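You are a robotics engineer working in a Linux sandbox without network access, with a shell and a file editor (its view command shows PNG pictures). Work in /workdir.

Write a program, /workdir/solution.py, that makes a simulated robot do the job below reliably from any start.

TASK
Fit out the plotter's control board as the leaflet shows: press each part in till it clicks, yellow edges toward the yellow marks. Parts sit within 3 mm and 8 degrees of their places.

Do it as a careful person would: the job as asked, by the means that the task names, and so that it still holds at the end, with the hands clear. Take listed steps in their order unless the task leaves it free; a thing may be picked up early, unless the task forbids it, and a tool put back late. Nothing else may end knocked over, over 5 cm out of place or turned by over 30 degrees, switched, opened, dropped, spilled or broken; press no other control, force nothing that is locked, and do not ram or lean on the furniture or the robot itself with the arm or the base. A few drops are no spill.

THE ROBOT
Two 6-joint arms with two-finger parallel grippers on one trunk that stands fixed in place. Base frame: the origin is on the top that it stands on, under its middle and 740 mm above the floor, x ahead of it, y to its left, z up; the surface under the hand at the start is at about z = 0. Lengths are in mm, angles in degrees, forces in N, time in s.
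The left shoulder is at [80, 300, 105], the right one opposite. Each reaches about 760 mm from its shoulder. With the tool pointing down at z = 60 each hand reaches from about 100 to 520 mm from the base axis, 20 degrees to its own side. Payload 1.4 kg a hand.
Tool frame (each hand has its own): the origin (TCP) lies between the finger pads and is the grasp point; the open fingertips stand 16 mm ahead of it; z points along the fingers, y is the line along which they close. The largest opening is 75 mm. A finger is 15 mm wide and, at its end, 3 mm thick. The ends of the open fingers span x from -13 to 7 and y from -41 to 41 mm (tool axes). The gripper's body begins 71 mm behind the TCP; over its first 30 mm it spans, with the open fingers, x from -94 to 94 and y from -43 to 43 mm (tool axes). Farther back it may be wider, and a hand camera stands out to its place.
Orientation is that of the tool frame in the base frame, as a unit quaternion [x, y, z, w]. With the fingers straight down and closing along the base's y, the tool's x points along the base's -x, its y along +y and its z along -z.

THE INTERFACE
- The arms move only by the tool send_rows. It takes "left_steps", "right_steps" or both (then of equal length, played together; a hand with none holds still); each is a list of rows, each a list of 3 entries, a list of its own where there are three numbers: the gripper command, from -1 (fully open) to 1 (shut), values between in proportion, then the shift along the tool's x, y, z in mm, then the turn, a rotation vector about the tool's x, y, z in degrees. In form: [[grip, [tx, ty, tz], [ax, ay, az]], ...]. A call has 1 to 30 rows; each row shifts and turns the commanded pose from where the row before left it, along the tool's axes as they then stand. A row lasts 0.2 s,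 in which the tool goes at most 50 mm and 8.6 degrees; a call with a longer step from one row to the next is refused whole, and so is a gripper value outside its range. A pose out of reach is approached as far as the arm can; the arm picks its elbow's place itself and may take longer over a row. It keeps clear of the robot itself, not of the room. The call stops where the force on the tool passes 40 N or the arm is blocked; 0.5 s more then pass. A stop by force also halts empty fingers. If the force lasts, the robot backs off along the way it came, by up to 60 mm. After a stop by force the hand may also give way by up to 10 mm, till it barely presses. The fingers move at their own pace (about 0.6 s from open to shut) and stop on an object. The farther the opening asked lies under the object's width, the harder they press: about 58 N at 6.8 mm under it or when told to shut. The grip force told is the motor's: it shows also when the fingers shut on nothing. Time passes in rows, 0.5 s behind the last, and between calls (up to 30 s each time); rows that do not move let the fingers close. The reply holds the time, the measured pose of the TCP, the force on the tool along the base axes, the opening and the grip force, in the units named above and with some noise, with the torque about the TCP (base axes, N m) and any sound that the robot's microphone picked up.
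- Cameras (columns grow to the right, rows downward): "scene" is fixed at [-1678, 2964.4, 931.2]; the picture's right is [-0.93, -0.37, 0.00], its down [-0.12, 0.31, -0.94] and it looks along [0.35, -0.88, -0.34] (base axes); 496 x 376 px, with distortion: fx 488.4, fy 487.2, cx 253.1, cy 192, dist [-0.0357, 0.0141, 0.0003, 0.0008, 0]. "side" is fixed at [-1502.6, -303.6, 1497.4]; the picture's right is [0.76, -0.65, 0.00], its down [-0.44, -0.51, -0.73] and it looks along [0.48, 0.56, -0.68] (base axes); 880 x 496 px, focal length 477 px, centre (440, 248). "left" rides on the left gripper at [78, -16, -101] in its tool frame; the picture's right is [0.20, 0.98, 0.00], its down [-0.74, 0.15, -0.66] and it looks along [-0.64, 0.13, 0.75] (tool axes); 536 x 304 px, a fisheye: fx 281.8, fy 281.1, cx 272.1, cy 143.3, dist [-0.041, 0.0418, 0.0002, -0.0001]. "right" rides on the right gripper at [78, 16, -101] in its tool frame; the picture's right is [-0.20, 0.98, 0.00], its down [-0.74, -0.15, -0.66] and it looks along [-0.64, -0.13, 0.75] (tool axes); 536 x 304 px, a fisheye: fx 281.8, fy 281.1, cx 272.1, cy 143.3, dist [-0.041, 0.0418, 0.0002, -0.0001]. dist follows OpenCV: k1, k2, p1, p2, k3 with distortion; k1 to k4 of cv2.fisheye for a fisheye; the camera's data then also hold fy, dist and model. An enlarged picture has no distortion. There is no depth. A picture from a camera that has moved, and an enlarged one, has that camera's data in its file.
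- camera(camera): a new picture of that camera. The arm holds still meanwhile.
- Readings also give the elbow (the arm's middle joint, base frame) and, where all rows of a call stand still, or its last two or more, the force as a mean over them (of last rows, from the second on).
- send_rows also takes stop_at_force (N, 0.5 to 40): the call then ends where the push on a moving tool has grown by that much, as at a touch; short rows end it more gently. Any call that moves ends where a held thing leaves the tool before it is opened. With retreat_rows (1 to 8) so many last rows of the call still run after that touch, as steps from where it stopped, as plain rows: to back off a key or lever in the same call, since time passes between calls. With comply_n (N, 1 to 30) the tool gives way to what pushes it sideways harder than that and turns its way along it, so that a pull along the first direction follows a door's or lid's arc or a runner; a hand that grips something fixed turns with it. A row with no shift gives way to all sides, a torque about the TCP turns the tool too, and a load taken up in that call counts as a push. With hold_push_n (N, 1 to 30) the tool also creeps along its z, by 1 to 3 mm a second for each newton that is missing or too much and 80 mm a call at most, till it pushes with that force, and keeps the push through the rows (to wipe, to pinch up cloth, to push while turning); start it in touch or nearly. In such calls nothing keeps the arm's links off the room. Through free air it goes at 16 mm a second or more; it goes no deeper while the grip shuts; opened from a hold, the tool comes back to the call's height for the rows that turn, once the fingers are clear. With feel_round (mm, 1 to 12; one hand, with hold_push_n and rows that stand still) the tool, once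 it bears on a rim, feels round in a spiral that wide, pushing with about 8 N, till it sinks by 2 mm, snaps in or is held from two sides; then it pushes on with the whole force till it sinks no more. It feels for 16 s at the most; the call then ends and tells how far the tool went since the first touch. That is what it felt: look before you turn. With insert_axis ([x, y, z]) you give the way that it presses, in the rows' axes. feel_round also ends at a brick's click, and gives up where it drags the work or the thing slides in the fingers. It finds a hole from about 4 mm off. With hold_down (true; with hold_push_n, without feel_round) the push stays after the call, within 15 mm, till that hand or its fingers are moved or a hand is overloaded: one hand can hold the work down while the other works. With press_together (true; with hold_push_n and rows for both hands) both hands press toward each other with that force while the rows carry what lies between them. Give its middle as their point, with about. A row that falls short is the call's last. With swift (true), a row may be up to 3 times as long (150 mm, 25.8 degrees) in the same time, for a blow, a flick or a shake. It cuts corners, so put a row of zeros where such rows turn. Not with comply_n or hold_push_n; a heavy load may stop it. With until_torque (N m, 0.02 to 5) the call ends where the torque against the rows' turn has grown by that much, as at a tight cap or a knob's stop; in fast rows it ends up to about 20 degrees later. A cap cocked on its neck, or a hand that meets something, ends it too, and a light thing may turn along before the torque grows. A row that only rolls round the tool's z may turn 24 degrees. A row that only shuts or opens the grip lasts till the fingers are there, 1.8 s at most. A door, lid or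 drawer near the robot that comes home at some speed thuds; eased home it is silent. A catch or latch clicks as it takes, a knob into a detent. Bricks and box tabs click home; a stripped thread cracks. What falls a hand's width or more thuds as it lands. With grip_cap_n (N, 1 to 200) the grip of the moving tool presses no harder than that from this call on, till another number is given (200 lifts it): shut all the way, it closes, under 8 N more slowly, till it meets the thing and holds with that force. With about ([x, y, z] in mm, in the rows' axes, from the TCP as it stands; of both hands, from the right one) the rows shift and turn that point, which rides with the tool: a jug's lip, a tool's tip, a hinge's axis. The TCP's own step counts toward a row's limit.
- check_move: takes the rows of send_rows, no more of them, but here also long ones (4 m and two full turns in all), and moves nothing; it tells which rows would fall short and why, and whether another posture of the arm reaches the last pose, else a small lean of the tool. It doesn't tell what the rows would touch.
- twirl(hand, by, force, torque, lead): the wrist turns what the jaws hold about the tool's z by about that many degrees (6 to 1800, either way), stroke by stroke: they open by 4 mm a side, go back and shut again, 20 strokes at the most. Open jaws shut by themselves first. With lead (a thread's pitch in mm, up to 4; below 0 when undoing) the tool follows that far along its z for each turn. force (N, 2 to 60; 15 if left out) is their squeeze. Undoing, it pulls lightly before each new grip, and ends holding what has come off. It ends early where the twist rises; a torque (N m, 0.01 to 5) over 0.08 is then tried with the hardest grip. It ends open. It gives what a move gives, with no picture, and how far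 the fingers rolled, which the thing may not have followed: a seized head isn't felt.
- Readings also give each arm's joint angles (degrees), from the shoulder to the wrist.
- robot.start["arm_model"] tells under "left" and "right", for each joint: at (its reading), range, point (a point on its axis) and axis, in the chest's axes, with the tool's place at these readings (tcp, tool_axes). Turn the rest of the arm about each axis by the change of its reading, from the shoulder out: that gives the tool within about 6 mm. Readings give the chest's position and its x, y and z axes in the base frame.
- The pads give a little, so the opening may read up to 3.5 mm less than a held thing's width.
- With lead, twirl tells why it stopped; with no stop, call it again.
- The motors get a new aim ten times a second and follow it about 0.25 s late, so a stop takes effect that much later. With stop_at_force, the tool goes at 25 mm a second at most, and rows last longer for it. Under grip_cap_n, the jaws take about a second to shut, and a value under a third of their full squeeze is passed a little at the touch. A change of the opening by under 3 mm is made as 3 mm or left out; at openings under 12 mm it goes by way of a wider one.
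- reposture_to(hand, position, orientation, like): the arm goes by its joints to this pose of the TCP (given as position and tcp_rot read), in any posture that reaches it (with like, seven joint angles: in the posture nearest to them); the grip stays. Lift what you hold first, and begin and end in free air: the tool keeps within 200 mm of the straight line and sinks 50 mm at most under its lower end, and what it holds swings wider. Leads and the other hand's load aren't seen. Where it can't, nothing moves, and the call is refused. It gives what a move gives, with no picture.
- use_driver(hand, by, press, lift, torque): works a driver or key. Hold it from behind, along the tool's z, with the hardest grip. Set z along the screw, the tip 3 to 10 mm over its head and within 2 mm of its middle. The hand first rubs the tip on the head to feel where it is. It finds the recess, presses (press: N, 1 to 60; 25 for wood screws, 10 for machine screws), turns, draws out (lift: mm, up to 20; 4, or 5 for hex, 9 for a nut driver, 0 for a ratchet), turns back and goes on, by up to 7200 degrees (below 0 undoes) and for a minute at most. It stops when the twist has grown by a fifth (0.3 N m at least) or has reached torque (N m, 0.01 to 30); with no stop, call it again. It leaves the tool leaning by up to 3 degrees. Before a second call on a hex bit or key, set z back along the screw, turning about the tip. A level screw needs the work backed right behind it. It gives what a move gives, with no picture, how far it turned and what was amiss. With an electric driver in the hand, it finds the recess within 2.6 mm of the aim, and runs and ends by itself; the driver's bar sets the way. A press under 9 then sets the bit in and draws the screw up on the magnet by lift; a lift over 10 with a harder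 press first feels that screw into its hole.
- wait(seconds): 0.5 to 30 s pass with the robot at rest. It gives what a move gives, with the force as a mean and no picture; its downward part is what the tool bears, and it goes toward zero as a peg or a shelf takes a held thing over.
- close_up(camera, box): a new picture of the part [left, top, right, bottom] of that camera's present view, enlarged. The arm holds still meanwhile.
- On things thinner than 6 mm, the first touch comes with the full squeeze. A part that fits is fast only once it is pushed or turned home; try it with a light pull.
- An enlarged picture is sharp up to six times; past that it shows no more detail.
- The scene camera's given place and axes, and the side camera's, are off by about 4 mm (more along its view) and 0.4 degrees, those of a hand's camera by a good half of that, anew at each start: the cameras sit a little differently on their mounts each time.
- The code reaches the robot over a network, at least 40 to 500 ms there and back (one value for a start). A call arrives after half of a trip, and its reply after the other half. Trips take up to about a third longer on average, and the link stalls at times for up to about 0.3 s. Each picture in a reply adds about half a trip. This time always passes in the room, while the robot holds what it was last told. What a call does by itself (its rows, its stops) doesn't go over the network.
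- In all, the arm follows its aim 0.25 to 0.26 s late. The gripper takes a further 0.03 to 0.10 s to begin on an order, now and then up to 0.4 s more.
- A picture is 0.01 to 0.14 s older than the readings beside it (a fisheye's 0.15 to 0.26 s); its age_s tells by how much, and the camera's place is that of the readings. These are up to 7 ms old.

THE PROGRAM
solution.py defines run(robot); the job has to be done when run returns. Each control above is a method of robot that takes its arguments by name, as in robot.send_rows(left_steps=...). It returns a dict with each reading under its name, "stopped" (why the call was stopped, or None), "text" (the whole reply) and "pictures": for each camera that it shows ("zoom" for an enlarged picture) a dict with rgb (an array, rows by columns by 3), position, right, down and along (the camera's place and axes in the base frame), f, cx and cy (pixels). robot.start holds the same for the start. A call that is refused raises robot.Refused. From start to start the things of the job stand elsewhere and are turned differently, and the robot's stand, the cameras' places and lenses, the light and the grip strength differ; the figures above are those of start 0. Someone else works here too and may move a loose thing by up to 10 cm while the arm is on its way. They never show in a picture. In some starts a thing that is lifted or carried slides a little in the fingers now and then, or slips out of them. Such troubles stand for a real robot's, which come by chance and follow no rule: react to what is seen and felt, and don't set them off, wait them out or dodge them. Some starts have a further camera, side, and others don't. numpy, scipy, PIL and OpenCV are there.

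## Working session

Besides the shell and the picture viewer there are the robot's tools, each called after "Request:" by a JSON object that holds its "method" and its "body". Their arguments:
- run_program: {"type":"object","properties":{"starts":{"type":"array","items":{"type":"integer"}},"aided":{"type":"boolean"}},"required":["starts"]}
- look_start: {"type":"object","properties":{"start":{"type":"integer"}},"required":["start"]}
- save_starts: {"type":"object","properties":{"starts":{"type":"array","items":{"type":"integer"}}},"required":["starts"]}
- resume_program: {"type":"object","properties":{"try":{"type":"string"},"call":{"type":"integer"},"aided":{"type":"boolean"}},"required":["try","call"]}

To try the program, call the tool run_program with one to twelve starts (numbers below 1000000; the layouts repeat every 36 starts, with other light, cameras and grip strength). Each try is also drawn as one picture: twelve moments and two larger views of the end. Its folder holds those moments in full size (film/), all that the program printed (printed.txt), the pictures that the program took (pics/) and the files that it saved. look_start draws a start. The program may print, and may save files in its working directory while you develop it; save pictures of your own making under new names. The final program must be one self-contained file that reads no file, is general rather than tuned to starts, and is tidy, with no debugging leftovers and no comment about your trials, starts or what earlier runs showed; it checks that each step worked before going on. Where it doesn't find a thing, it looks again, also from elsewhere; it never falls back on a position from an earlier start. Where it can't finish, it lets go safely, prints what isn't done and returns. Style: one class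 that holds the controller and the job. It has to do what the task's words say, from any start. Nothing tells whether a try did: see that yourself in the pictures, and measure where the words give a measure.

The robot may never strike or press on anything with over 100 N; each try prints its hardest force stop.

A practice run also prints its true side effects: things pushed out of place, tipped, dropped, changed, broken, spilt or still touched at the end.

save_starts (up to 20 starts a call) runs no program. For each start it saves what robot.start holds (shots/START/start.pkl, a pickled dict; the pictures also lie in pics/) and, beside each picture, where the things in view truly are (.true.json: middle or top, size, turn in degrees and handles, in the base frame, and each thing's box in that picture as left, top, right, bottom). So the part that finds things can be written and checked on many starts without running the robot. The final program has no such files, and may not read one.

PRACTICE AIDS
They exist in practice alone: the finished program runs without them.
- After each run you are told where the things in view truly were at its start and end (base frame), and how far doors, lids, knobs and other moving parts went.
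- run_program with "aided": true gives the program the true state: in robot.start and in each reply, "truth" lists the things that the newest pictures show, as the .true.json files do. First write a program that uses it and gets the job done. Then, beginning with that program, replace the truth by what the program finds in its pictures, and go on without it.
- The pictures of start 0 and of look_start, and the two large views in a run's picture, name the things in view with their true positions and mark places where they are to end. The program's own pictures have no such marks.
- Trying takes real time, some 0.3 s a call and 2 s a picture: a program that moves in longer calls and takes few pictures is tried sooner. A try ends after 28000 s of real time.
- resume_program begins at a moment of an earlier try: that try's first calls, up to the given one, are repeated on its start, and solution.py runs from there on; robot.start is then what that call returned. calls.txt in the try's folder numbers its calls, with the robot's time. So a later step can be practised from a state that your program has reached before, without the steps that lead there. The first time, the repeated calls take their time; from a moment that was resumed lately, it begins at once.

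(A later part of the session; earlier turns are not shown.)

```bash
cd /workdir; cat src/o_survey.py src/g_search.py | head -c 29000
```

```text
    # ------------------------------------------------------------ finding things

    def loose(self):
        return [part for part in self.parts if not part.hand and part.step is None]

    def forget(self, part):
        self.parts = [other for other in self.parts if other is not part]

    def lying(self, but=None):
        """The solids of the parts that no hand holds."""
        return np.concatenate([np.zeros((0, FACES, 4)), *(placed(part.T, part.shape.solids) for part in self.parts
                                                          if part is not but and not part.hand)])

    def things(self, but=None):
        """The solids of all that lies on the bench."""
        return np.concatenate([placed(self.board, board_shape().solids), self.lying(but),
                               *(placed(T, holder_shape(number).solids) for number, T in self.holders.items())])

    def masked(self, view, but=None, with_board=True):
        """The view with the board and all parts but one as things that may hide others."""
        held = [placed(self.tool(part.hand) @ part.held, part.shape.solids) for part in self.parts if part.hand and part is not but]
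        board = placed(self.board @ shift(-3 * Z), board_shape().solids[:int(with_board)])
        return Record(**{**vars(view), 'blockers': np.concatenate([view.blockers, self.lying(but), board, *held])})

    def place_leaflet(self, views):
        guess = shift(530, self.board[1, 3], 0) @ turn(2, -90) @ turn(0, 64)
        start = swarm(*leaflet_tints(), views, guess, (35, 100, 1, .3, .3, 6), self.random, size=1200, rounds=8)[0]
        found = refine(leaflet_shape(), views, belief(start, (15, 15, 1), (.3, .3, 4)), reaches=(8, 6, 4, 3, 2))
        if found.fit > .35 and found.count > 150:
            self.leaflet = placed(found.T, cuboid((-215, -5, -130), (215, 302, 4)))
        return found.fit > .5 and found.count > 150

    def place_holder(self, number, views):
        shape = holder_shape(number)
        guess = self.holders.get(number, self.board @ shift(540 * number - 270, 0, -BOARD_TOP))
        views = [view for view in views if shows(view, guess[None, :3, 3] + grid((-40, 40), (-60, 60), (5,))).sum() > 1][-4:]
        if not views:
            return False
        start = swarm(*top_tints(shape, M.pink), views, guess, (40, 40, 1, .2, .2, 14), self.random, size=1000)[0]
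        found = refine(shape, views, belief(start, (10, 10, 1), (.3, .3, 5)), reaches=(6, 4, 3, 2))
        if found.fit > .4 and found.count > 300:
            self.holders[number] = shift(*found.T[:2, 3], 0) @ turn(2, twist(found.T)[2])
        return found.fit > .5 and found.count > 300

    def spots(self):
        """Where the middle of a part may be, and how likely that is."""
        spots = SPOTS.copy()
        for T in self.holders.values():
            spots[(np.abs(carry(inv(T), spots)[:, :2]) < (88, 60)).all(1), 2] += 10
        x, y, _ = np.abs(carry(inv(self.board), spots)).T
        spots[(x < 112) & (y < 75), 2] += BOARD_TOP
        reach = np.hypot(spots[:, 0] - 60, np.abs(spots[:, 1]) - 300)
        chance = (x < 625) * (reach < 700) * (spots[:, 0] > 0) * np.exp(-.5 * (x / 420) ** 2 - .5 * (y / 260) ** 2)
        return spots, chance

    def overlook(self, wanted, enlarged):
        """Takes a wide picture of the spots that are wanted most, or its two halves enlarged."""
        spots, best = self.spots()[0], (0, None, None)
        points = spots[self.random.choice(len(spots), 250, p=wanted / wanted.sum())]
        for hand in SIDE:
            targets = points[self.random.integers(len(points), size=1500)]
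            bearing, roll, height, distance = self.random.uniform((0, 0, 50, 280), (360, 360, 90, 420), (1500, 4)).T
            eyes = shift(targets) @ turn(2, bearing) @ turn(1, 90 + height) @ shift(-distance[:, None] * Z) @ turn(2, roll) @ turn(0, -10)
            for joints in self.postures(hand, eyes)[:40]:
                eye = (forward(self.arm[hand], joints) @ self.mount[hand])[:3, 3]
                gain = self.sees(hand, joints, points[norm(points - eye) < 1.8 * eye[2]]).sum() / (12 + self.effort(hand, joints))
                best = max(best, (gain, hand, joints), key=lambda option: option[0])
        _, hand, joints = best
        if hand is None:
            raise Setback('there is no place to look from')
        self.park(OTHER[hand])
        self.travel(hand, joints)
        if enlarged:
            return [self.picture(hand, carry(self.eye(hand), np.array([x, 0., 300])), 300) for x in (-130, 130)]
        return [self.picture(hand)]

    def view_cost(self, hand, joints, point, earlier):
        """How badly a point shows from a posture; also when that is too much like earlier lines of sight."""
        sight = point - (forward(self.arm[hand], joints) @ self.mount[hand])[:3, 3]
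        alike = max((unit(sight) @ unit(point - eye) for eye in earlier), default=0)
        hidden_share = 1 - self.sees(hand, joints, point + grid((-22, 22), (-22, 22), (8,))).mean()
        return 40 * hidden_share + max(norm(sight) - 240, 0) / 15 + 40 * max(unit(sight)[2] + .62, 0) + 60 * max(alike - .75, 0)

    def face(self, point, earlier=()):
        """Brings a camera to where it sees a point well, unless one is there. Returns its hand."""
        options = [(self.view_cost(hand, self.joints(hand), point, earlier), hand, None) for hand in SIDE]
        if min(options)[0] < 4:
            return min(options)[1]
        for hand, distance in itertools.product(SIDE, (205, 270, 340)):
            postures = self.vantages(hand, point, distance, (42, 75), 500)
            for joints in postures[np.argsort(self.effort(hand, postures) + self.random.uniform(0, 2, len(postures)))[:14]]:
                options.append((self.view_cost(hand, joints, point, earlier) + self.effort(hand, joints) + 1, hand, joints))
        _, hand, joints = min(options, key=lambda option: option[0])
        if joints is not None:
            self.park(OTHER[hand])
            self.travel(hand, joints)
        return hand

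    def plausible(self, kind, found, view):
        """Whether a fitted pose is one in which a part may lie, rather than a likeness on the leaflet or the robot."""
        shape, eye = part_shape(kind), view.eye[:3, 3]
        centre, rays = carry(found.T, shape.centre), carry(found.T, shape.corners) - eye
        masks = (hidden(eye, eye + rays * (eye[2] / -rays[:, 2:]), self.leaflet[None], 2).mean() > .6
                 or hidden(eye, centre[None], self.furniture(), -4)[0])
        return found.good and -9 < lowest(shape, found.T) < 36 and (found.score > 1.15 or not masks)

    def examine(self, point, kinds, earlier):
        """Takes a close look at a clue. Returns the part that is there, if any, and where the camera was."""
        view = self.masked(self.picture(self.face(point, earlier), point, 42))
        places = {kind: densest(kind, view, point) for kind in kinds}
        for guesses in [(kind, point) for kind in kinds], [(kind, place) for kind, place in places.items() if norm(place - point) > 8]:
            fits = [(kind, hypotheses(kind, view, place)[0]) for kind, place in guesses]
            for kind, found in sorted(fits, key=lambda entry: -entry[1].score)[:1]:
                part = new_part(kind, found.T)
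                if self.plausible(kind, found, view) and gap(middle(part), self.lying()) > 2:
                    note(part, found, view, part)
                    self.parts.append(part)
                    return part, view.eye[:3, 3]
        return None, view.eye[:3, 3]

    def study(self, part):
        """Looks at a part from other sides, till two views agree on its pose. Forgets it if it isn't there."""
        eyes = [part.view.eye[:3, 3]]
        for _ in range(3):
            view = self.masked(self.picture(self.face(middle(part), eyes), middle(part), part.shape.radius + 16), part)
            eyes.append(view.eye[:3, 3])
            fresh = hypotheses(part.kind, view, middle(part))[:3] + [rated(part.shape, view, part.T, 3, 4)]
            new, old = max(((new, rated(part.shape, part.view, new.T, 3, 3)) for new in fresh),
                           key=lambda pair: pair[0].score + pair[1].score)
            if self.plausible(part.kind, new, view):
                first, part.yellow = (old, part.view) if old.good else (new, view), 1.
                note(part, *first, belief(new.T, 30, 30))
                if old.good:
                    note(part, new, view, loosened(part, 1.5, .5))
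                    part.sure = True
                    return
        self.forget(part)

    def missing(self):
        return Counter(kind for kind, _, _ in STEPS) - Counter(part.kind for part in self.parts)

    def leads(self, sheets, least):
        """The spots where missing parts seem to be, each with the kinds that it may be."""
        spots, chance = self.spots()
        maps = {kind: clue_map(sheets, kind) * (chance > 0) for kind in self.missing()}
        for part in self.parts:
            for values in maps.values():
                values[norm(spots[:, :2] - middle(part)[:2]) < part.shape.radius * (.6 if part.sure else 1.2)] = 0
        for point, kinds, _ in self.misses:
            for kind in maps.keys() & kinds:
                maps[kind][norm(spots - point) < 20] *= .55
        leads = []
        for kind, values in maps.items():
            k = values.argmax()
            if values[k] > least:
                leads.append((spots[k].astype(float), [other for other in maps if maps[other][k] >= .6 * values[k]], values[k]))
        return leads

    def nearness(self, point, earlier=()):
        return min(self.view_cost(hand, self.joints(hand), point, earlier) for hand in SIDE)

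    def search(self, around=None, rounds=16):
        """Looks over the bench till all parts are found, first of all round a given point.
        Where some stay missing, half of the false leads are kept in mind for the next search."""
        spots, chance = self.spots()
        if around is not None:
            chance = chance * (.02 + np.exp(-.5 * (norm(spots - around) / 70) ** 2))
        views, self.overviews = [self.update(view) for view in self.overviews], []
        furniture = [partial(self.place_holder, number) for number in (0, 1)] + [self.place_leaflet] * bool(views)
        sheets, seen = [], np.zeros(len(spots))
        for count in range(rounds):
            if count or not views:
                with suppress(Setback):
                    views += self.overlook(chance * .15 ** seen, count > 5)
            wide = [view for view in views if view.lens.bend is not None]
            furniture = [place for place in furniture if not (wide and place(wide))]
            for view in views[len(sheets):]:
                sheets.append(chart(view, self.spots()[0], self.board, np.r_[FIXED[3:], [self.leaflet - (0, 0, 0, 6)]]))
                strike(sheets[-1], self.lying())
                seen[sheets[-1].index] += 1
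            while sheets and self.follow_lead(sheets, max(.4 - .035 * count, .1)):
                pass
            if not self.missing():
                self.misses = []
                return
        self.misses = self.misses[::2]

    def follow_lead(self, sheets, least):
        """Takes the handiest close look that is due. Tells whether there was one."""
        looks = [(self.nearness(point) - 10 * strength, point, kinds, None) for point, kinds, strength in self.leads(sheets, least)]
        looks += [(self.nearness(middle(part), [part.view.eye[:3, 3]]), middle(part), None, part) for part in self.loose() if not part.sure]
        if not looks:
            return False
        _, point, kinds, part = min(looks, key=lambda look: look[0])
        try:
            if part:
                self.study(part)
                if part.sure:
                    for sheet in sheets:
                        strike(sheet, placed(part.T, part.shape.solids))
                else:
                    self.misses.append((point, [part.kind], part.view.eye[:3, 3]))
            else:
                found, eye = self.examine(point, kinds, [eye for other, _, eye in self.misses if norm(other - point) < 25])
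                self.misses.append((point, [] if found else kinds, eye))
        except Setback:
            self.forget(part)
            self.misses.append((point, list(KINDS), point + Z))
        return True
# ---------------------------------------------------------------- recognising parts

CELLS = 26
PLAY = 6


def colours_of(shape):
    return [material for material in np.unique(shape.material) if material < M.metal]


def window(centre, cell, count):
    """Points of a square grid round a point of the camera's frame, at right angles to the line of sight."""
    steps = (np.arange(count) - count / 2 + .5) * cell
    return carry(facing(centre), np.stack([*np.meshgrid(steps, steps), np.full((count, count), norm(centre))], -1))


@lru_cache(None)
def templates(kind):
    """The part's colours and edge directions as they show from all round."""
    shape = part_shape(kind)
    cell, poses, rows = shape.radius / 11.5, [], []
    rays = window(220 * Z, cell / 2, 2 * CELLS).reshape(-1, 3)
    for direction in directions(220):
        T = inv(facing(direction)) @ shift(-shape.centre)
        eye = carry(inv(T), -220 * Z)
        label = shape.material[cast(shape, eye, rays @ T[:3, :3])[1]].reshape(CELLS, 2, CELLS, 2)
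        layers = [(label == colour).mean((1, 3)) * (3 if colour == M.yellow else 1) / 250 for colour in colours_of(shape)]
        lines = outline(shape, eye)
        points, out = carry(T, lines.point), lines.out @ T[:3, :3].T
        at = (points[:, 1::-1] * 220 / (220 + points[:, 2:]) / cell + CELLS / 2).astype(int).clip(0, CELLS - 1)
        weight = np.where(lines.inner == lines.outer, .4, 1)
        for wave in (np.cos, np.sin):
            layers.append(np.zeros((CELLS, CELLS)))
            np.add.at(layers[-1], tuple(at.T), 2.5 * weight / weight.sum() * wave(2 * np.arctan2(out[:, 1], out[:, 0])))
        poses.append(T)
        rows.append(np.ravel(layers))
    return poses, np.array(rows, 'f4')


def likely_poses(kind, view, point, keep):
    """Rough poses in which a part near the point would look most like the view."""
    shape, (poses, rows) = part_shape(kind), templates(kind)
    centre, cell, count = carry(inv(view.eye), point), shape.radius / 11.5, 56
    uv = pixels(view.lens, window(centre, cell / 4, 4 * count))
    seen = in_sight(view, uv)
    image = sample(contrast(view, 1.), uv)
    dx, dy = cv2.Sobel(image, -1, 1, 0) / 8, cv2.Sobel(image, -1, 0, 1) / 8
    energy = (dx * dx + dy * dy).sum(2) + .04
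    layers = [cv2.GaussianBlur(sample(evidence(view, colour), uv) * seen, (0, 0), 1) for colour in colours_of(shape)]
    layers += [cv2.GaussianBlur(wave.sum(2) / energy * seen, (0, 0), 2) for wave in (dx * dx - dy * dy, 2 * dx * dy)]
    layers = np.stack([cv2.resize(layer, (count, count), interpolation=cv2.INTER_AREA) for layer in layers], -1)
    square, found = window(Z, 1, CELLS + 2 * PLAY)[..., :2], []
    for angle in range(0, 360, 10):
        turned = sample(layers, square @ turn(2, -angle)[:2, :2] + count / 2 - .5)
        turned[..., -2:] = turned[..., -2:] @ turn(2, 2 * angle)[:2, :2]
        patches = np.lib.stride_tricks.sliding_window_view(turned, (CELLS, CELLS), (0, 1))
        score = patches.reshape((2 * PLAY + 1) ** 2, -1) @ rows.T
        for k in np.argsort(-score.max(0))[:12]:
            y, x = (np.array(divmod(score[:, k].argmax(), 2 * PLAY + 1)) - PLAY) * cell
            found.append((score[:, k].max(), turn(2, angle) @ shift(x, y, norm(centre)) @ poses[k]))
    best = []
    for _, T in sorted(found, key=lambda entry: -entry[0]):
        if len(best) < keep and all(np.trace(T[:3, :3].T @ U[:3, :3]) < 2.8 for U in best):
            best.append(T)
    return [view.eye @ facing(centre) @ T for T in best]


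def agreement(shape, T, view, count=64):
    """How well the view's colours suit a pose: the mean evidence where the shape is coloured, that for
    its yellow edge in square millimetres, and the share of it that shows."""
    points = carry(view.eye, window(carry(inv(view.eye) @ T, shape.centre), 2 * shape.radius / count, count)).reshape(-1, 3)
    eye = carry(inv(T), view.eye[:3, 3])
    rays = carry(inv(T), points) - eye
    depth, index, _ = cast(shape, eye, rays)
    label = shape.material[index]
    points, label = carry(T, eye + depth[label < M.metal, None] * rays[label < M.metal]), label[label < M.metal]
    seen = shows(view, points)
    uv, label = project(view, points[seen])[None], label[seen]
    if len(label) < 30:
        return Record(colour=0., yellow=0., share=0.)
    values = np.choose(label, [sample(evidence(view, m), uv)[0] if m in label else 0 for m in range(M.metal)])
    return Record(colour=values.mean(), share=seen.mean(),
                  yellow=values[label == M.yellow].sum() * (2 * shape.radius / count) ** 2)


def scored(shape, view, found):
    """Adds a score for edges and colours together to a fitted pose."""
    vars(found).update(vars(agreement(shape, found.T, view)))
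    found.score = found.fit + .4 * found.colour + .06 * np.tanh(found.yellow / 15)
    found.good = found.fit > .5 and found.score > .62 and found.count > 60
    return found


def rated(shape, view, T, shift_error, turn_error, **options):
    """The pose near T that suits a view best, with its score."""
    return scored(shape, view, hunt(shape, view, belief(T, shift_error, turn_error), **options))


def hypotheses(kind, view, point):
    """The poses that a part of this kind near the point may have, the likeliest first."""
    shape = part_shape(kind)
    poses = [T @ shift(0, 0, 17.5) @ turn(0, 180) if kind == 'knob' and T[2, 2] < 0 else T for T in likely_poses(kind, view, point, 6)]
    found = [rated(shape, view, T, 4, 7, size=600, keep=1) for T in poses]
    best = max(found, key=lambda each: each.score).T
    found += [rated(shape, view, best @ turn(2, angle), 3, 4) for angle in (0, 180)]
    return sorted(found, key=lambda each: -each.score)


def densest(kind, view, point):
    """The place beside a point round which a view has the most of a kind's colour."""
    points = carry(view.eye, window(carry(inv(view.eye), point), 1, 70))
    uv = project(view, points)
    image = sample(evidence(view, MATERIALS.index(KINDS[kind].colour)), uv).clip(0) * in_sight(view, uv)
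    return points.reshape(-1, 3)[cv2.GaussianBlur(image, (0, 0), KINDS[kind].blob, borderType=cv2.BORDER_CONSTANT).argmax()]


# ---------------------------------------------------------------- clues on the bench

SPOT_ROWS = (234, 600)
SPOTS = grid(3. * np.arange(SPOT_ROWS[0]) - 40, 3. * np.arange(SPOT_ROWS[1]) - 900, (12,)).astype('f4')
NEUTRAL = (M.white, M.grey, M.black, M.metal)


def spot_map(index, values):
    return np.bincount(index, values, len(SPOTS)).astype('f4').reshape(SPOT_ROWS)


def chart(view, spots, board, solids):
    """Lays a wide view out on the bench: at which spots it shows each kind's colour that is not the board's own."""
    eye = view.eye[:3, 3]
    index = np.nonzero(norm(spots - eye) < 2.1 * eye[2])[0]
    index = index[within(view.lens, project(view, spots[index]), 2)]
    index = index[~hidden(eye, spots[index], view.blockers[:9], 2)]
    index = index[~hidden(eye, spots[index], np.r_[view.blockers[9:], solids], 8)]
    uv, shape = np.array_split(project(view, spots[index])[None], 8, 1), board_shape()
    rays = np.array_split((spots[index] - eye) @ board[:3, :3], 20)
    behind = np.concatenate([shape.material[cast(shape, carry(inv(board), eye), part)[1]] for part in rays])

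    def showing(material):
        return np.concatenate([sample(evidence(view, material), part)[0] for part in uv])

    def clear_of(*materials):
        return cv2.dilate(spot_map(index, np.isin(behind, materials)), np.ones((3, 3))).ravel()[index] == 0

    odd = np.maximum(-np.max([*map(showing, (M.table, M.pink, M.pcb))], 0), 0) * clear_of(*NEUTRAL, M.yellow, M.green, M.orange)
    clues = {}
    for kind, row in KINDS.items():
        colour = MATERIALS.index(row.colour)
        telling = clear_of(*NEUTRAL) if colour in NEUTRAL else clear_of(colour)
        if colour == M.red:
            telling = clear_of(M.orange) * np.where(behind == M.none, 1, 4)
        clues[kind] = (np.maximum(showing(colour), 0) * telling + odd * (.5 if kind == 'controller' else .15)).astype('f4')
    view.cache.clear()
    return Record(eye=eye, index=index, points=spots[index], clues=clues)


def strike(sheet, solids):
    """Takes the clues out of a chart that these solids account for."""
    rays = sheet.points - sheet.eye
    covered = hidden(sheet.eye, sheet.eye + rays * (sheet.eye[2] / -rays[:, 2:]), solids, 4)
    for values in sheet.clues.values():
        values[covered] = 0


def clue_map(sheets, kind):
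    """How much of a part's colour shows round each spot, as a share of what is usual."""
    index = np.concatenate([sheet.index for sheet in sheets])
    size = KINDS[kind].blob / 3
    total, seen = (cv2.GaussianBlur(spot_map(index, values), (0, 0), size)
                   for values in (np.concatenate([sheet.clues[kind] for sheet in sheets]), None))
    share = total / (seen + .5)
    bands = [cv2.morphologyEx(share, cv2.MORPH_OPEN, np.ones(size)) for size in ((1, 23), (23, 1))]
    return (share - np.maximum(*bands)).ravel()


# ---------------------------------------------------------------- what is known of a part

def new_part(kind, T):
    """A part lies at T, unless a hand has it at the pose held in its tool frame. In its socket, it has a step."""
    return Record(kind=kind, shape=part_shape(kind), T=T, weight=belief(T, 30, 30).weight, view=None, sure=False,
                  yellow=0., hand=None, held=None, width=0., step=None, moves=0, misses=0)


def middle(part):
    return carry(part.T, part.shape.centre)


def lowest(shape, T):
    return carry(T, shape.corners)[..., 2].min(-1)


def astray(part, goal):
    """How far a part's prongs are from standing over their places at a goal."""
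    error = difference(part.T, goal)
    return norm(error[:2]) + .7 * part.shape.radius * np.radians(abs(error[5]))


def entered(part, goal):
    """Whether a part's prongs are some way into their slots."""
    return (part.T - goal)[2, 3] < KINDS[part.kind].shoulder - 2 and astray(part, goal) < 2


def headroom(shape, T):
    """How far a part has to be lifted to be carried clear of the other things."""
    return max(CRUISE - lowest(shape, T), 20)


def note(part, found, view, known):
    """Takes a sight of a part into its pose. Tells whether it lies the way round that was thought."""
    part.T, part.weight = merged(part.shape, known, found, view)
    part.view = Record(**{**vars(view), 'cache': {}})
    return right_way_round(part, found.T, view)


def right_way_round(part, T, view):
    """Weighs on which side the yellow edge shows, and turns the part's pose about where that is the other one."""
    front, back = (agreement(part.shape, T @ turn(2, angle), view).yellow for angle in (0, 180))
    part.yellow = min(part.yellow + np.tanh((front - back) / 15), 2.5)
    if part.yellow < -.3:
        part.T, part.yellow = part.T @ turn(2, 180), -part.yellow
        return False
    return True
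```

```bash
cd /workdir; cat src/i_jam.py src/p_stuck.py
```

```text
# ---------------------------------------------------------------- parts whose prongs are jammed through the board

HALF_BOARD = np.array([112.5, 75])
STROKE = 5


def prongs(kind):
    """The corners of what a part plugs in with, at the height of its shoulder."""
    row = KINDS[kind]
    return np.concatenate([grid(span(x, w - .8), span(y, d - .8), (row.shoulder,)) for x, y, w, d in row.slots or [(0, 0, *row.size)]])


def way_out(kind, T):
    """How far a part at T in the board's frame has to slide till its prongs are clear of the board."""
    corners = carry(T, prongs(kind))[..., :2]
    return np.minimum(HALF_BOARD - corners.min(-2), HALF_BOARD + corners.max(-2)).min(-1)


def contour(shape):
    """Points round a shape as seen from above."""
    low, high = shape.low.min(0), shape.high.max(0)
    xs, ys = (np.linspace(low[k], high[k], int(high[k] - low[k])) for k in (0, 1))
    return np.r_[grid(xs, ys[[0, -1]], (0,)), grid(xs[[0, -1]], ys, (0,))]


def gap_map(solids, height):
    """A quick look-up of the gap from the solids, for points at one height in the board's frame."""
    image = gap(grid(np.arange(-160, 161.), np.arange(-130, 131.), (height,)), solids).reshape(321, 261)
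    return lambda points: sample(image, points[..., 1::-1].reshape(-1, points.shape[-2], 2) + (130, 160)).reshape(points.shape[:-1])


def strokes(kind, T, obstacles, sockets):
    """The ways to slide a jammed part a little with one finger while the other bears on a socket: their frames
    with y along the push, the places of the socket's wall and the part's back along that, their risks and the new poses."""
    rim, corners = contour(part_shape(kind)), prongs(kind)[:, :2]
    angles, asides = grid(np.arange(0, 360, 7.5), (0, -4.5, 4.5)).T
    lines = shift(*T[:2, 3], 0) @ turn(2, angles) @ shift(np.outer(asides, X))
    points = carry(inv(lines) @ T, rim)
    back, front = (s * np.where(np.abs(points[..., 0]) < 8, s * points[..., 1], 0).min(1) for s in (1, -1))
    places = np.arange(-80., 80)
    strip = carry(lines @ shift(np.outer(back, Y)), grid((-8, -5, -2, 2, 5, 8), places, (0,)))
    blocked, firm = ((look_up(strip) < .2).reshape(len(lines), 6, -1) for look_up in (obstacles, sockets))
    clear = ~np.lib.stride_tricks.sliding_window_view(blocked.any(1), 7, 1).any(2)
    places = places[3:-7]
    wall = blocked.any(1)[:, 3:-7] & clear[:, 4:] & firm[:, 2:4].any(1)[:, :-10] & clear[:, places.searchsorted(-4), None]
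    wall &= (places < -12) & (places > STROKE - 78) | (places > (front - back + STROKE)[:, None]) & (places < 68)
    brace = back + .5 + places[np.where(wall, np.abs(places), 99).argmin(1)]
    fingers = lines @ shift(np.array([[brace + 5, brace + 7.5], [back - 5, back - 7.5]])[..., None] * Y)
    space = np.max([obstacles(carry(fingers, grid(s * np.linspace(-10.4, 8.3, 5), (-2.2, 2.2), (0,)))).min(-1).max(1).min(0)
                    for s in (1, -1)], 0)
    slant = np.abs((inv(lines) @ T)[:, 0, :2]).min(1)
    risk = np.abs(asides) / 4 + 12 * np.maximum(slant - .45, 0) + 2.5 * np.maximum(1.2 - space, 0) ** 2
    lines, brace, back, risk = (values[wall.any(1)] for values in (lines, brace, back, risk))
    moved = inv(lines) @ T
    for _ in range(STROKE):
        points = carry(moved, rim)
        depth = np.where(np.abs(points[..., 0]) < 6.5, points[..., 1], 99)
        contact = np.exp((depth.min(1, keepdims=True) - depth) / .3)
        lever = (contact * points[..., 0]).sum(1) / contact.sum(1) - moved[:, 0, 3]
        angle = np.degrees(lever / max((corners ** 2).sum(1).mean(), 100))
        moved = shift(moved[:, :3, 3] + Y) @ turn(2, angle) @ pose(moved[:, :3, :3])
    return lines, brace, back, risk, lines @ moved


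def likeness(lines, others):
    """For each stroke, roughly how many of some others are the same."""
    change = lines[:, None] - others
    return np.exp(-.5 * (norm(change[..., :2, 3]) / 2) ** 2 - .5 * (norm(change[..., :2, 1]) / .2) ** 2).sum(1)


def first_strokes(kind, T, solids, tried):
    """Yields strokes that begin a short way to the board's edge, the best first. Strokes that were tried count as longer."""
    board, rim = board_shape(), contour(part_shape(kind))
    tall = (board.high[:, 2] > 7) & (board.low[:, 2] == 0) & (board.axis < 0)
    sockets = gap_map([*map(cuboid, board.low[tall], board.high[tall])], 3)
    obstacles, count = gap_map(solids, 2.4), itertools.count()
    queue, known = [(0, 0, next(count), T, None)], set()
    while queue and len(known) < 4000:
        _, cost, _, T, first = heapq.heappop(queue)
        if first and way_out(kind, T) < 0:
            yield first
            queue = [entry for entry in queue if entry[4] is not first]
            heapq.heapify(queue)
            known = set()
            continue
        key = (*np.round(T[:2, 3] / 2.5), round(twist(T)[2] % 180 / 15))
        if key not in known:
            known.add(key)
            lines, brace, back, risk, poses = strokes(kind, T, obstacles, sockets)
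            if len(poses):
                space, left, risk = obstacles(carry(poses, rim)).min(1), way_out(kind, poses), risk + 12 * likeness(lines, tried)
                for k in np.nonzero(space > min(-1.5, obstacles(carry(T, rim)).min() - .2))[0]:
                    total = cost + STROKE + min(left[k], 0) + max(2 - space[k], 0) ** 2.5 + risk[k]
                    heapq.heappush(queue, (total + 2 * max(left[k], 0), total, next(count), poses[k],
                                           first or Record(line=lines[k], brace=brace[k], back=back[k], end=poses[k])))
    # ------------------------------------------------------------ parts that are stuck

    def jammed(self, part):
        """Whether a loose part stands with its prongs through the board."""
        T = inv(self.board) @ part.T
        return T[2, 2] > .9 and T[2, 3] < -3 and way_out(part.kind, T) > -1 - 3 * (self.setbacks % 2) and part.kind != 'knob'

    def sight_jam(self, hand, part):
        """Finds a jammed part anew. Returns the board's place as this hand finds it, and the part's place on it."""
        T = inv(self.board) @ part.T
        view, board = self.sight_socket(hand, T)
        found = rated(part.shape, self.on_board(view, board, part), board @ T, 2.5, 4)
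        part.sure = found.good
        if not found.good:
            raise Setback('the part is not where it was')
        sight, depth = carry(found.T, part.shape.centre) - view.eye[:3, 3], carry(inv(board) @ found.T, prongs(part.kind))[:, 2].min()
        T = inv(board) @ shift(sight * (-.8 - depth) / sight[2]) @ found.T
        part.T = self.board @ T
        return board, shift(*T[:2, 3], 0) @ turn(2, twist(T)[2])

    def stroke_grip(self, stroke):
        """The hand, its pose in the board's frame and its opening for a stroke; None where neither hand has room."""
        rolls, brace_play, back_play = grid((0, 180), (0, 2.5), (0, 2.5)).T
        way, inset = np.sign(stroke.back - stroke.brace), 7.5 if stroke.brace < stroke.back else 2.5
        ends = np.array([stroke.brace + inset + brace_play, stroke.back - inset - back_play])
        tools = stroke.line @ shift(np.outer(ends.mean(0), Y) + (TIP + .8) * Z) @ turn(2, rolls) @ turn(0, 180) @ shift(1.5 * X)
        widths, options = np.clip(way * (ends[1] - ends[0]), 0, OPEN), []
        for hand in SIDE:
            joints = backward(self.arm[hand], np.array([shift(0, 0, rise) @ self.board @ tools for rise in (0, HOVER)]))
            reach, space = slack(self.arm[hand], joints).min(0), room(hand, shift(2.5 * Z) @ self.board @ tools, widths, self.things())
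            cost = 60 / reach - 15 * np.minimum(space, 3) + self.effort(hand, joints[1]) + (brace_play + back_play) / 2
            options += [(cost[k], hand, tools[k], widths[k]) for k in np.nonzero((reach > 2) & (space > -1.5))[0]]
        return min(options, key=lambda option: option[0])[1:] if options else None

    def next_stroke(self, part, T):
        """The best stroke that a hand has room for, with that hand's grip."""
        solids = np.r_[board_shape().solids, placed(inv(self.board), self.lying(part))]
        for stroke in first_strokes(part.kind, T, solids, self.strokes):
            self.strokes = np.r_[self.strokes, [stroke.line]]
            grip = self.stroke_grip(stroke)
            if grip:
                return stroke, *grip
        self.strokes = self.strokes[:0]
        raise Setback(f'the {part.kind} is jammed in the board')

    def ease(self, part):
        """Slides a jammed part a little toward the board's edge. It yields only slowly, to the fingers' steady force."""
        board, T = self.sight_jam(self.face(middle(part)), part)
        stroke, hand, tool, width = self.next_stroke(part, T)
        way, length = np.sign(stroke.back - stroke.brace), STROKE + 4 * (way_out(part.kind, stroke.end) < 3)
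        self.park(OTHER[hand])
        self.set_width(hand, width)
        self.travel(hand, backward(self.arm[hand], shift(0, 0, HOVER) @ board @ tool))
        self.glide(hand, shift(0, 0, 24) @ board @ tool)
        tool = self.sight_socket(hand, T)[1] @ tool
        self.glide(hand, shift(0, 0, 20) @ tool, 8, .5)
        self.glide(hand, tool, 4, .5)
        if self.tool(hand)[2, 3] > tool[2, 3] + 4:
            raise Setback('the fingers do not get down beside the part')
        self.bear(hand, self.joints(hand), -(12 if way > 0 else 4) * Z, 3)
        aim = np.clip(abs(stroke.back - stroke.brace) - 4.5 + way * (length + 5), 0, OPEN)
        self.set_width(hand, aim)
        self.wait(2)
        gaps = [self.width(hand)]
        while abs(gaps[-1] - gaps[0]) < length and abs(gaps[-1] - aim) > 2 and not self.readings['stopped']:
            if len(gaps) > 4 and abs(gaps[-1] - gaps[-5]) < .3:
                break
            self.wait(30)
            gaps.append(self.width(hand))
        self.anchor(hand)
        self.set_width(hand, max(gaps[-1] - 6 * way, 0))
        part.T, part.sure = shift(abs(gaps[-1] - gaps[0]) * (self.board @ stroke.line)[:3, 1]) @ part.T, abs(gaps[-1] - aim) > 2
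        self.lift(hand, HOVER)
        if abs(gaps[-1] - gaps[0]) < 1.5:
            raise Setback(f'the {part.kind} does not yield')
        self.setbacks = 0

    def holder_of(self, part):
        """The pose of the holder that an upright part has its prongs in, if any."""
        if part.T[2, 2] > .9 and 3 < part.T[2, 3] < 15.5 and part.kind != 'knob':
            return next((T for T in self.holders.values() if (np.abs(carry(inv(T), middle(part))[:2]) < (100, 72)).all()), None)

    def unnest(self, part):
        """Where a part that was just grasped has its prongs in a holder, draws it out while the other hand holds that down."""
        hand, other, joints, holder = part.hand, OTHER[part.hand], self.joints(part.hand), self.holder_of(part)
        if holder is None:
            return
        self.set_width(other, 0)
        spots = self.random.uniform((-80, -52, 5), (80, 52, 5), (6000, 3))
        k, tools, postures = self.pokes(other, carry(holder, spots), 55, self.things())
        offsets = (spots[k] - carry(inv(holder), middle(part)))[:, :2]
        lever = (((88, 60) - spots[k, :2] * np.sign(offsets)) / np.abs(offsets)).min(1)
        pushes = np.minimum(strength(self.arm[other], postures), 28)
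        pulls = np.minimum(pushes * lever / (1 + lever), .7 * strength(self.arm[hand], joints)).clip(8, 18)
        best, height = np.argmax(pushes * lever / (1 + lever)), self.tool(hand)[2, 3]
        self.descend(other, tools[best], 1.5)
        self.bear(other, self.joints(other), -pushes[best] * Z, 3)
        for count in range(1, 130):
            force = min(4 * count, pulls[best])
            if force > 4 * count - 4:
                self.bear(hand, joints, force * Z, 4)
            else:
                self.wait(30)
            free = self.tool(hand)[2, 3] - height > 5 + .3 * force
            if free:
                break
        self.bear(hand, self.joints(hand) if free else joints, np.zeros(3))
        self.bear(other, postures[best], np.zeros(3))
        self.lift(other, HOVER)
        if not free:
            raise Setback(f'the {part.kind} is jammed in its holder')
```

```bash
cd /workdir; cat src/p_parts.py
```

```text
    # ------------------------------------------------------------ planning how to hold a part

    def access(self, hand, shape, T, ways, play, solids, force=0):
        """The cost for a hand to come down with each of some grasps on a part at T, and to press it with a force;
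        infinite where it can't."""
        arm, tools, cost = self.arm[hand], T @ ways.tool, np.full(len(ways.width), np.inf)
        k = np.nonzero((tools[:, 2, 2] < -.6) & (np.abs(tools[:, 2, 1]) < .5))[0]
        joints = backward(arm, np.array([tools[k], shift(0, 0, headroom(shape, T)) @ tools[k]]))
        reach = slack(arm, joints).min(0)
        k, joints, reach = k[reach > 1.5], joints[:, reach > 1.5], reach[reach > 1.5]
        if len(k):
            space = np.minimum(*(room(hand, tools[k], ways.width[k] + extra, solids) for extra in (play, -1.5)))
            fits = space > np.clip(1.1 - .4 * self.setbacks, -2, .3)
            k, joints, reach, space = k[fits], joints[:, fits], reach[fits], space[fits]
            free = self.clearance(hand, joints, self.furniture(), -99, False).min(0)
            weakness = np.maximum(force - strength(arm, joints[0]), 0)
            cost[k] = np.where(free > 2, 10 / np.maximum(space, .3) + 10 * np.maximum(-space, 0) + 60 / reach + 60 / np.maximum(free, 2)
                               + 8 * (1 + tools[k, 2, 2]) + 60 * tools[k, 2, 1] ** 2 + 3 * weakness + .3 * weakness ** 2, np.inf)
        return cost

    def placing(self, hand, part, ways, goals):
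        """The cost of setting a part down at each goal with each grasp."""
        solids, seated = self.things(part), goals[:, 2, 3] > BOARD_TOP
        sights = unit((goals[:, None] @ ways.tool @ self.mount[hand])[..., :3, 3] - goals[:, None, :3, 3])
        return (np.array([self.access(hand, part.shape, goal, ways, 6, solids, force) for goal, force in zip(goals, 27 * seated)])
                + 60 * np.maximum(.6 - sights[..., 2], 0) * seated[:, None])

    def relays(self, part, goals, count=50):
        """For each hand, some grasps to take a part over with, and what it costs from there to bring it to a goal."""
        ways = grasps(part.kind)
        last = {hand: cheapest(ways, self.placing(hand, part, ways, goals).min(0), count, self.random) for hand in SIDE}
        relays = {}
        for hand in SIDE:
            between, final = cheapest(ways, 0, min(count, 150), self.random), some(last[OTHER[hand]], slice(100))
            between.cost += HANDOVER + (passing(part.shape, hand, between, final) + final.cost).min(1, initial=np.inf)
            relays[hand] = Record(**{name: np.r_[values, vars(between)[name]] for name, values in vars(last[hand]).items()})
        return relays

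    def prospects(self, hand, part, ways, goals, relays):
        """What it costs to bring a part from each grasp to a goal: at once, and by way of each of the other hand's relays."""
        onward = relays[OTHER[hand]]
        return self.placing(hand, part, ways, goals).min(0), HANDOVER + passing(part.shape, hand, ways, onward) + onward.cost

    def grounded(self, part):
        """A lying part's pose, raised or lowered onto what seems to bear it."""
        corners, heights = carry(part.T, part.shape.corners), np.arange(-9, 9, .5)
        points = corners[corners[:, 2] < corners[:, 2].min() + 2] + heights[:, None, None] * Z
        clear = np.minimum(gap(points, near(self.things(part), middle(part), 60)), points[..., 2]).min(1) > -.1
        return shift(0, 0, min(heights[1:][clear[1:] & ~clear[:-1]], key=abs, default=0)) @ part.T

    def pickup(self, part, goals, relays, count=60):
        """The cost, hand and grasp of the best way to pick a part up. The choice is the more varied, the more went wrong."""
        ways, solids, best = grasps(part.kind), self.things(part), (np.inf, None, None)
        holder = self.holder_of(part)
        for hand in SIDE:
            cost = self.access(hand, part.shape, self.grounded(part), ways, 5, solids)
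            if holder is not None:
                cost += 2 * max(norm((holder - self.arm[OTHER[hand]].base)[:2, 3]) - 610, 0)
            options = cheapest(ways, cost, 400, self.random, 4)
            direct = cheapest(options, self.placing(hand, part, options, goals).min(0), 1, self.random, .3 + 2 * self.setbacks)
            others = cheapest(ways, cost, count, self.random, 2 + self.setbacks)
            others.cost += self.prospects(hand, part, others, goals, relays)[1].min(1, initial=np.inf)
            for choice in direct, others:
                if choice.cost.min(initial=np.inf) < best[0]:
                    best = choice.cost.min(), hand, some(choice, choice.cost.argmin())
        return best

    def pokes(self, hand, points, lean, solids, paths=np.zeros((1, 1, 3))):
        """Poses in which the shut fingertips come down on some of these points and can slide along the paths from there.
        Returns the points' indices, the poses and their joint angles."""
        bearing, tilt, roll = self.random.uniform(0, (360, lean, 360), (len(points), 3)).T
        tools = shift(points) @ turn(2, bearing) @ turn(1, 180 - tilt) @ turn(2, roll) @ shift(-1, 0, -TIP)
        tools[:, 2, 3] = points[:, 2] - (tools[:, 2, :3] @ finger_points(0).T).min(1)
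        stations = shift(paths) @ tools
        joints = backward(self.arm[hand], np.r_[stations, shift(0, 0, HOVER) @ stations[[0, -1]]])
        k = np.nonzero(slack(self.arm[hand], joints).min(0) > 3)[0]
        k = k[own_room(joints[:, k]).min(0) > -20][:500]
        k = k[self.clearance(hand, joints[:, k], self.surroundings(hand), -99).min(0) > 2]
        for station in stations:
            k = k[room(hand, shift(0, 0, 2.5) @ station[k], np.zeros(len(k)), solids) > 1.5] if len(k) else k
        if not len(k):
            raise Setback('there is no room for the fingers')
        return k, tools[k], joints[0, k]

    # ------------------------------------------------------------ taking, passing and setting down

    def track(self, hand, part, shift_error, turn_error):
        """Takes a close look at a part that the hand is about to take."""
        view = self.masked(self.picture(hand, middle(part), part.shape.radius + 3 * shift_error + 4), part)
        if part.hand:
            view.blockers[9:21] = placed(part.T @ inv(part.held), gripper_solids(part.hand, round(part.width, 1)))
        found = rated(part.shape, view, part.T, shift_error + 1, turn_error + 2)
        if not found.good and not (found.fit > .6 and found.count > 80):
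            found = hypotheses(part.kind, view, middle(part))[0]
            part.sure = found.good and norm(difference(found.T, part.T)[3:]) < 25
            if not part.sure:
                raise Setback('the part is not where it was')
        if not note(part, found, view, loosened(part, shift_error, turn_error)):
            raise Setback('the part lies the other way round')

    def inspect(self, hand, part, errors=(1.5, .4, 1.5, 1.5, 5, 1.5)):
        """Looks how a part sits in the fingers, given the errors along the tool's axes. False if it is the other way round."""
        part.T = self.tool(hand) @ part.held
        view = self.masked(self.picture(hand, middle(part), part.shape.radius + 8), part)
        axes = np.kron(np.eye(2), view.tool[:3, :3])
        for doubt in (1, 3):
            known = Record(T=view.tool @ part.held, weight=axes @ np.diag((doubt * np.array(errors)) ** -2.) @ axes.T)
            found = scored(part.shape, view, hunt(part.shape, view, known))
            if found.good or found.fit > .55 and found.count > 80:
                same = note(part, found, view, loosened(known, 3, 3))
                part.held = inv(view.tool) @ part.T
                return same
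        return True

    def check_hold(self, part):
        if self.width(part.hand) < part.width - min(3.5, part.width / 2):
            part.T, part.hand, part.sure = self.tool(part.hand) @ part.held, None, False
            raise Setback('the part has left the fingers')

    def clasp(self, hand, part, way):
        """Shuts the fingers on a part, and checks by their gap that they have it. One in the other hand is tugged at first."""
        arrived = norm(difference(self.tool(hand), part.T @ way.tool)[:3]) < 4
        if arrived:
            self.set_width(hand, 0)
        if arrived and part.hand:
            joints = self.joints(hand)
            for force in (5, 0):
                self.bear(hand, joints, -force * self.tool(hand)[:3, 2], 2)
        if not (arrived and -2.4 < self.width(hand) - way.width < (0 if part.hand else 1.2)):
            self.set_width(hand, max(way.width + 7, self.width(hand) + 7 * arrived))
            self.glide(hand, self.tool(hand) @ shift(0, 0, -45))
            part.sure = False
            raise Setback('the fingers did not shut on the part')
        held = inv(self.tool(hand)) @ part.T
        held[1, 3] += (carry(inv(way.tool), part.shape.centre) - carry(held, part.shape.centre))[1]
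        part.hand, part.held, part.width, part.misses = hand, held, self.width(hand), 0

    def take(self, hand, part, way):
        """Picks a lying part up."""
        tool, openings = part.T @ way.tool, np.minimum(way.width + np.array([14., 10, 7, 5]), OPEN)
        space = room(hand, np.array([self.grounded(part) @ way.tool] * 4), openings, self.things(part))
        up, rise = unit(Z - tool[2, 1] * tool[:3, 1]), headroom(part.shape, part.T)
        self.park(OTHER[hand])
        self.set_width(hand, openings[np.argmax(np.minimum(space, openings / 5 - way.width / 5))])
        self.travel(hand, backward(self.arm[hand], shift(0, 0, rise) @ tool))
        self.track(hand, part, 2, 1)
        self.glide(hand, shift(14 * up) @ part.T @ way.tool)
        self.track(hand, part, .7, .4)
        self.settle(hand, backward(self.arm[hand], shift(14 * up) @ part.T @ way.tool), 1)
        if carry(part.T @ way.tool, finger_points(0))[:, 2].min() < lowest(part.shape, part.T) + 2.5:
            self.glide(hand, shift(5 * up) @ part.T @ way.tool, 5, .5)
            self.glide(hand, shift(-2 * up) @ part.T @ way.tool, 5)
        else:
            self.glide(hand, part.T @ way.tool, 5, .5)
        self.clasp(hand, part, way)
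        height, part.moves = self.tool(hand)[2, 3], 0
        try:
            self.unnest(part)
            self.lift(hand, height + rise - self.tool(hand)[2, 3])
            if self.tool(hand)[2, 3] < height + rise - 12:
                raise Setback('the part does not come up')
        except Setback:
            part.sure = False
            self.let_go(part)
            raise
        self.check_hold(part)
        self.inspect(hand, part)

    def meeting(self, giver, part, way):
        """The giver's joint angles at which the other hand can come up to the part and the giver can draw back."""
        taker, count = OTHER[giver], 15000
        poses = pose(Rotation.random(count, self.random).as_matrix(), self.random.uniform((240, -90, 130), (400, 90, 260), (count, 3)))
        strokes = shift(np.outer((0, -.5, -1), APPROACH * Z))[:, None]
        joints = {giver: backward(self.arm[giver], poses @ inv(part.held) @ strokes), taker: backward(self.arm[taker], poses @ way.tool @ strokes)}
        reach = np.min([slack(self.arm[hand], joints[hand]) for hand in SIDE], (0, 1))
        best = np.inf, None
        for k in np.nonzero(reach > 6)[0][:80]:
            free = min(self.clearance(hand, joints[hand][:, k], self.furniture(), 60).min() for hand in SIDE)
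            spacing = min(gap(arm_points(self.arm[hand], joints[hand][0, k]), self.arm_solids(OTHER[hand], joints[OTHER[hand]][0, k])).min()
                          for hand in SIDE)
            cost = 200 / reach[k] + 200 / max(free, 1) + 600 / max(spacing - 50, 1) + sum(self.effort(hand, joints[hand][0, k]) for hand in SIDE)
            if free > 12 and spacing > 65 and cost < best[0]:
                best = cost, joints[giver][0, k]
        return best[1]

    def hand_over(self, part, way, joints):
        """Passes a part to the other hand, with the giver at these joint angles."""
        giver, taker, width = part.hand, OTHER[part.hand], part.width
        self.park(taker)
        self.set_width(taker, way.width + 10)
        self.travel(giver, joints)
        self.check_hold(part)
        self.inspect(giver, part, (1, .4, 1, 1, 3, 1))
        try:
            self.travel(taker, backward(self.arm[taker], part.T @ way.tool @ shift(0, 0, -APPROACH)))
            self.track(taker, part, 4, 1.5)
            for distance in (30, 14):
                self.glide(taker, part.T @ way.tool @ shift(0, 0, -distance))
                with suppress(Setback):
                    self.track(taker, part, .7, .4)
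            self.glide(taker, part.T @ way.tool @ shift(0, 0, -14), 5, 1)
            before = self.tool(giver)
            self.glide(taker, part.T @ way.tool, 5, .5)
            part.T = self.tool(giver) @ inv(before) @ part.T
            self.clasp(taker, part, way)
        except Setback:
            self.back_off(taker, part)
            raise
        self.set_width(giver, width + 9)
        self.back_off(giver, part)
        self.check_hold(part)
        self.inspect(taker, part)

    def back_off(self, hand, part):
        """Draws an empty hand back from a part in the other one."""
        distance = APPROACH - norm(self.tool(hand)[:3, 3] - middle(part))
        if distance > 0:
            self.glide(hand, self.tool(hand) @ shift(0, 0, -distance))
        self.park(hand)

    def let_go(self, part):
        """Opens the fingers just enough and draws them up from a part that stands by itself."""
        hand, part.T = part.hand, self.tool(part.hand) @ part.held
        self.anchor(hand)
        self.set_width(hand, part.width + 6.5)
        part.hand, part.weight = None, belief(part.T, 2, 4).weight
        self.lift(hand, headroom(part.shape, part.T))

    def resting_places(self, part, count):
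        """Poses in which a part would lie by itself on the bare bench top, with room round it."""
        places = self.random.uniform((140, -330, 2), (460, 330, 2), (600, 3)) + self.board[1, 3] * Y
        places = places[gap(places + 4 * Z, np.r_[self.things(part), self.furniture()]) > 45][:count]
        rests = resting_poses(part.kind)
        return shift(places) @ turn(2, self.random.uniform(0, 360, len(places))) @ rests[np.arange(len(places)) % len(rests)]

    def set_aside(self, part):
        """Lays the held part on the bench top: so that it lies steadily, or else as it hangs from the fingers."""
        hand, goals, way = part.hand, self.resting_places(part, 200), one_way(inv(part.held), part.width + .8)
        hanging = shift(goals[:, :3, 3]) @ turn(2, self.random.uniform(0, 360, len(goals))) @ turn(0, 180) @ part.held
        hanging[:, 2, 3] += 2 - np.minimum(lowest(part.shape, hanging), (hanging @ way.tool[0])[:, 2, 3] - TIP)
        cost = self.placing(hand, part, way, np.r_[goals, hanging])[:, 0] + np.repeat([0, 60], len(goals))
        if not np.isfinite(cost.min(initial=np.inf)):
            raise Setback('there is no place to lay the part')
        self.park(OTHER[hand])
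        self.descend(hand, shift(-Z) @ np.r_[goals, hanging][np.argmin(cost + self.random.uniform(0, 3, len(cost)))] @ way.tool[0], 1)
        self.let_go(part)
        part.sure = False

    def pass_on(self, part, onward, costs):
        """Hands the part over with the best grasp for which both arms can meet. Tells whether there was one."""
        order = np.argsort(costs + 2 * self.setbacks * self.random.gumbel(size=len(costs)))
        for k in order[:min(12, np.isfinite(costs).sum())]:
            joints = self.meeting(part.hand, part, some(onward, k))
            if joints is not None:
                self.hand_over(part, some(onward, k), joints)
                return True
        return False

    def best_push(self, part):
        """The hand, its pose and its path to push a part to more open ground, or at least to none that is worse."""
        T, solids, count = self.grounded(part), self.things(part), 3000
        corners, ways = carry(T, part.shape.corners), turn(2, self.random.uniform(0, 360, count))[:, :3, 0]
        moves, centre = ways * self.random.uniform(20, 60, (count, 1)), carry(T, part.shape.centre)
        starts = centre + ways * (((corners - centre) @ ways.T).min(0) - self.random.uniform(7, 12, count))[:, None]
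        starts[:, 2] = corners[:, 2].min() + self.random.uniform(0, .4, count) * (np.ptp(corners[:, 2]) - 4)
        swept = corners + np.linspace(0, 1, 6)[1:, None, None, None] * moves[:, None] + 2 * Z
        ends, around = np.r_[[centre], centre + moves], near(np.r_[solids, self.furniture()], centre, 130)
        out = np.hypot(ends[:, 0] - 60, np.abs(ends[:, 1]) - 300)
        cramp = (np.maximum(np.abs(out - 300) - 100, 0) + np.maximum(100 - ends[:, 0], 0) - gap(ends + 4 * Z, around).clip(0, 45)) / 2
        cost = cramp[1:] + 20 * (gap(swept, around).min((0, 2)) < 0) + self.random.gumbel(size=count)
        order, paths = np.argsort(cost), np.linspace(0, 1, 4)[:, None, None] * (moves + 7 * ways)
        for batch in np.array_split(order[cramp[1:][order] < cramp[0] + 4], 6):
            options, batch = [], np.tile(batch, 8000 // max(len(batch), 1))
            for hand in SIDE:
                with suppress(Setback):
                    k, tools, _ = self.pokes(hand, starts[batch], 60, solids, paths[:, batch])
                    clear = gap(carry(tools, finger_points(0)), placed(T, part.shape.solids)).min(1) > 3
                    options += [(cost[i] + 8 * tool[2, 2], hand, tool, paths[-1, i]) for i, tool in zip(batch[k[clear]], tools[clear])]
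            if options:
                return min(options, key=lambda option: option[0])[1:]
        raise Setback(f'the {part.kind} is out of reach')

    def shove(self, part):
        """Pushes away a part that lies where it can't be taken."""
        for hand in SIDE:
            self.park(hand)
            self.set_width(hand, 0)
        hand, tool, path = self.best_push(part)
        self.travel(hand, backward(self.arm[hand], shift(0, 0, HOVER) @ tool))
        before, part.sure = middle(part), False
        with suppress(Setback):
            self.track(hand, part, 3, 1.5)
        tool = shift(middle(part) - before) @ tool
        self.descend(hand, tool)
        part.T, part.sure = shift(path) @ part.T, False
        self.glide(hand, shift(path) @ tool, 4)
        self.glide(hand, shift(.9 * path + HOVER * Z) @ tool)
```

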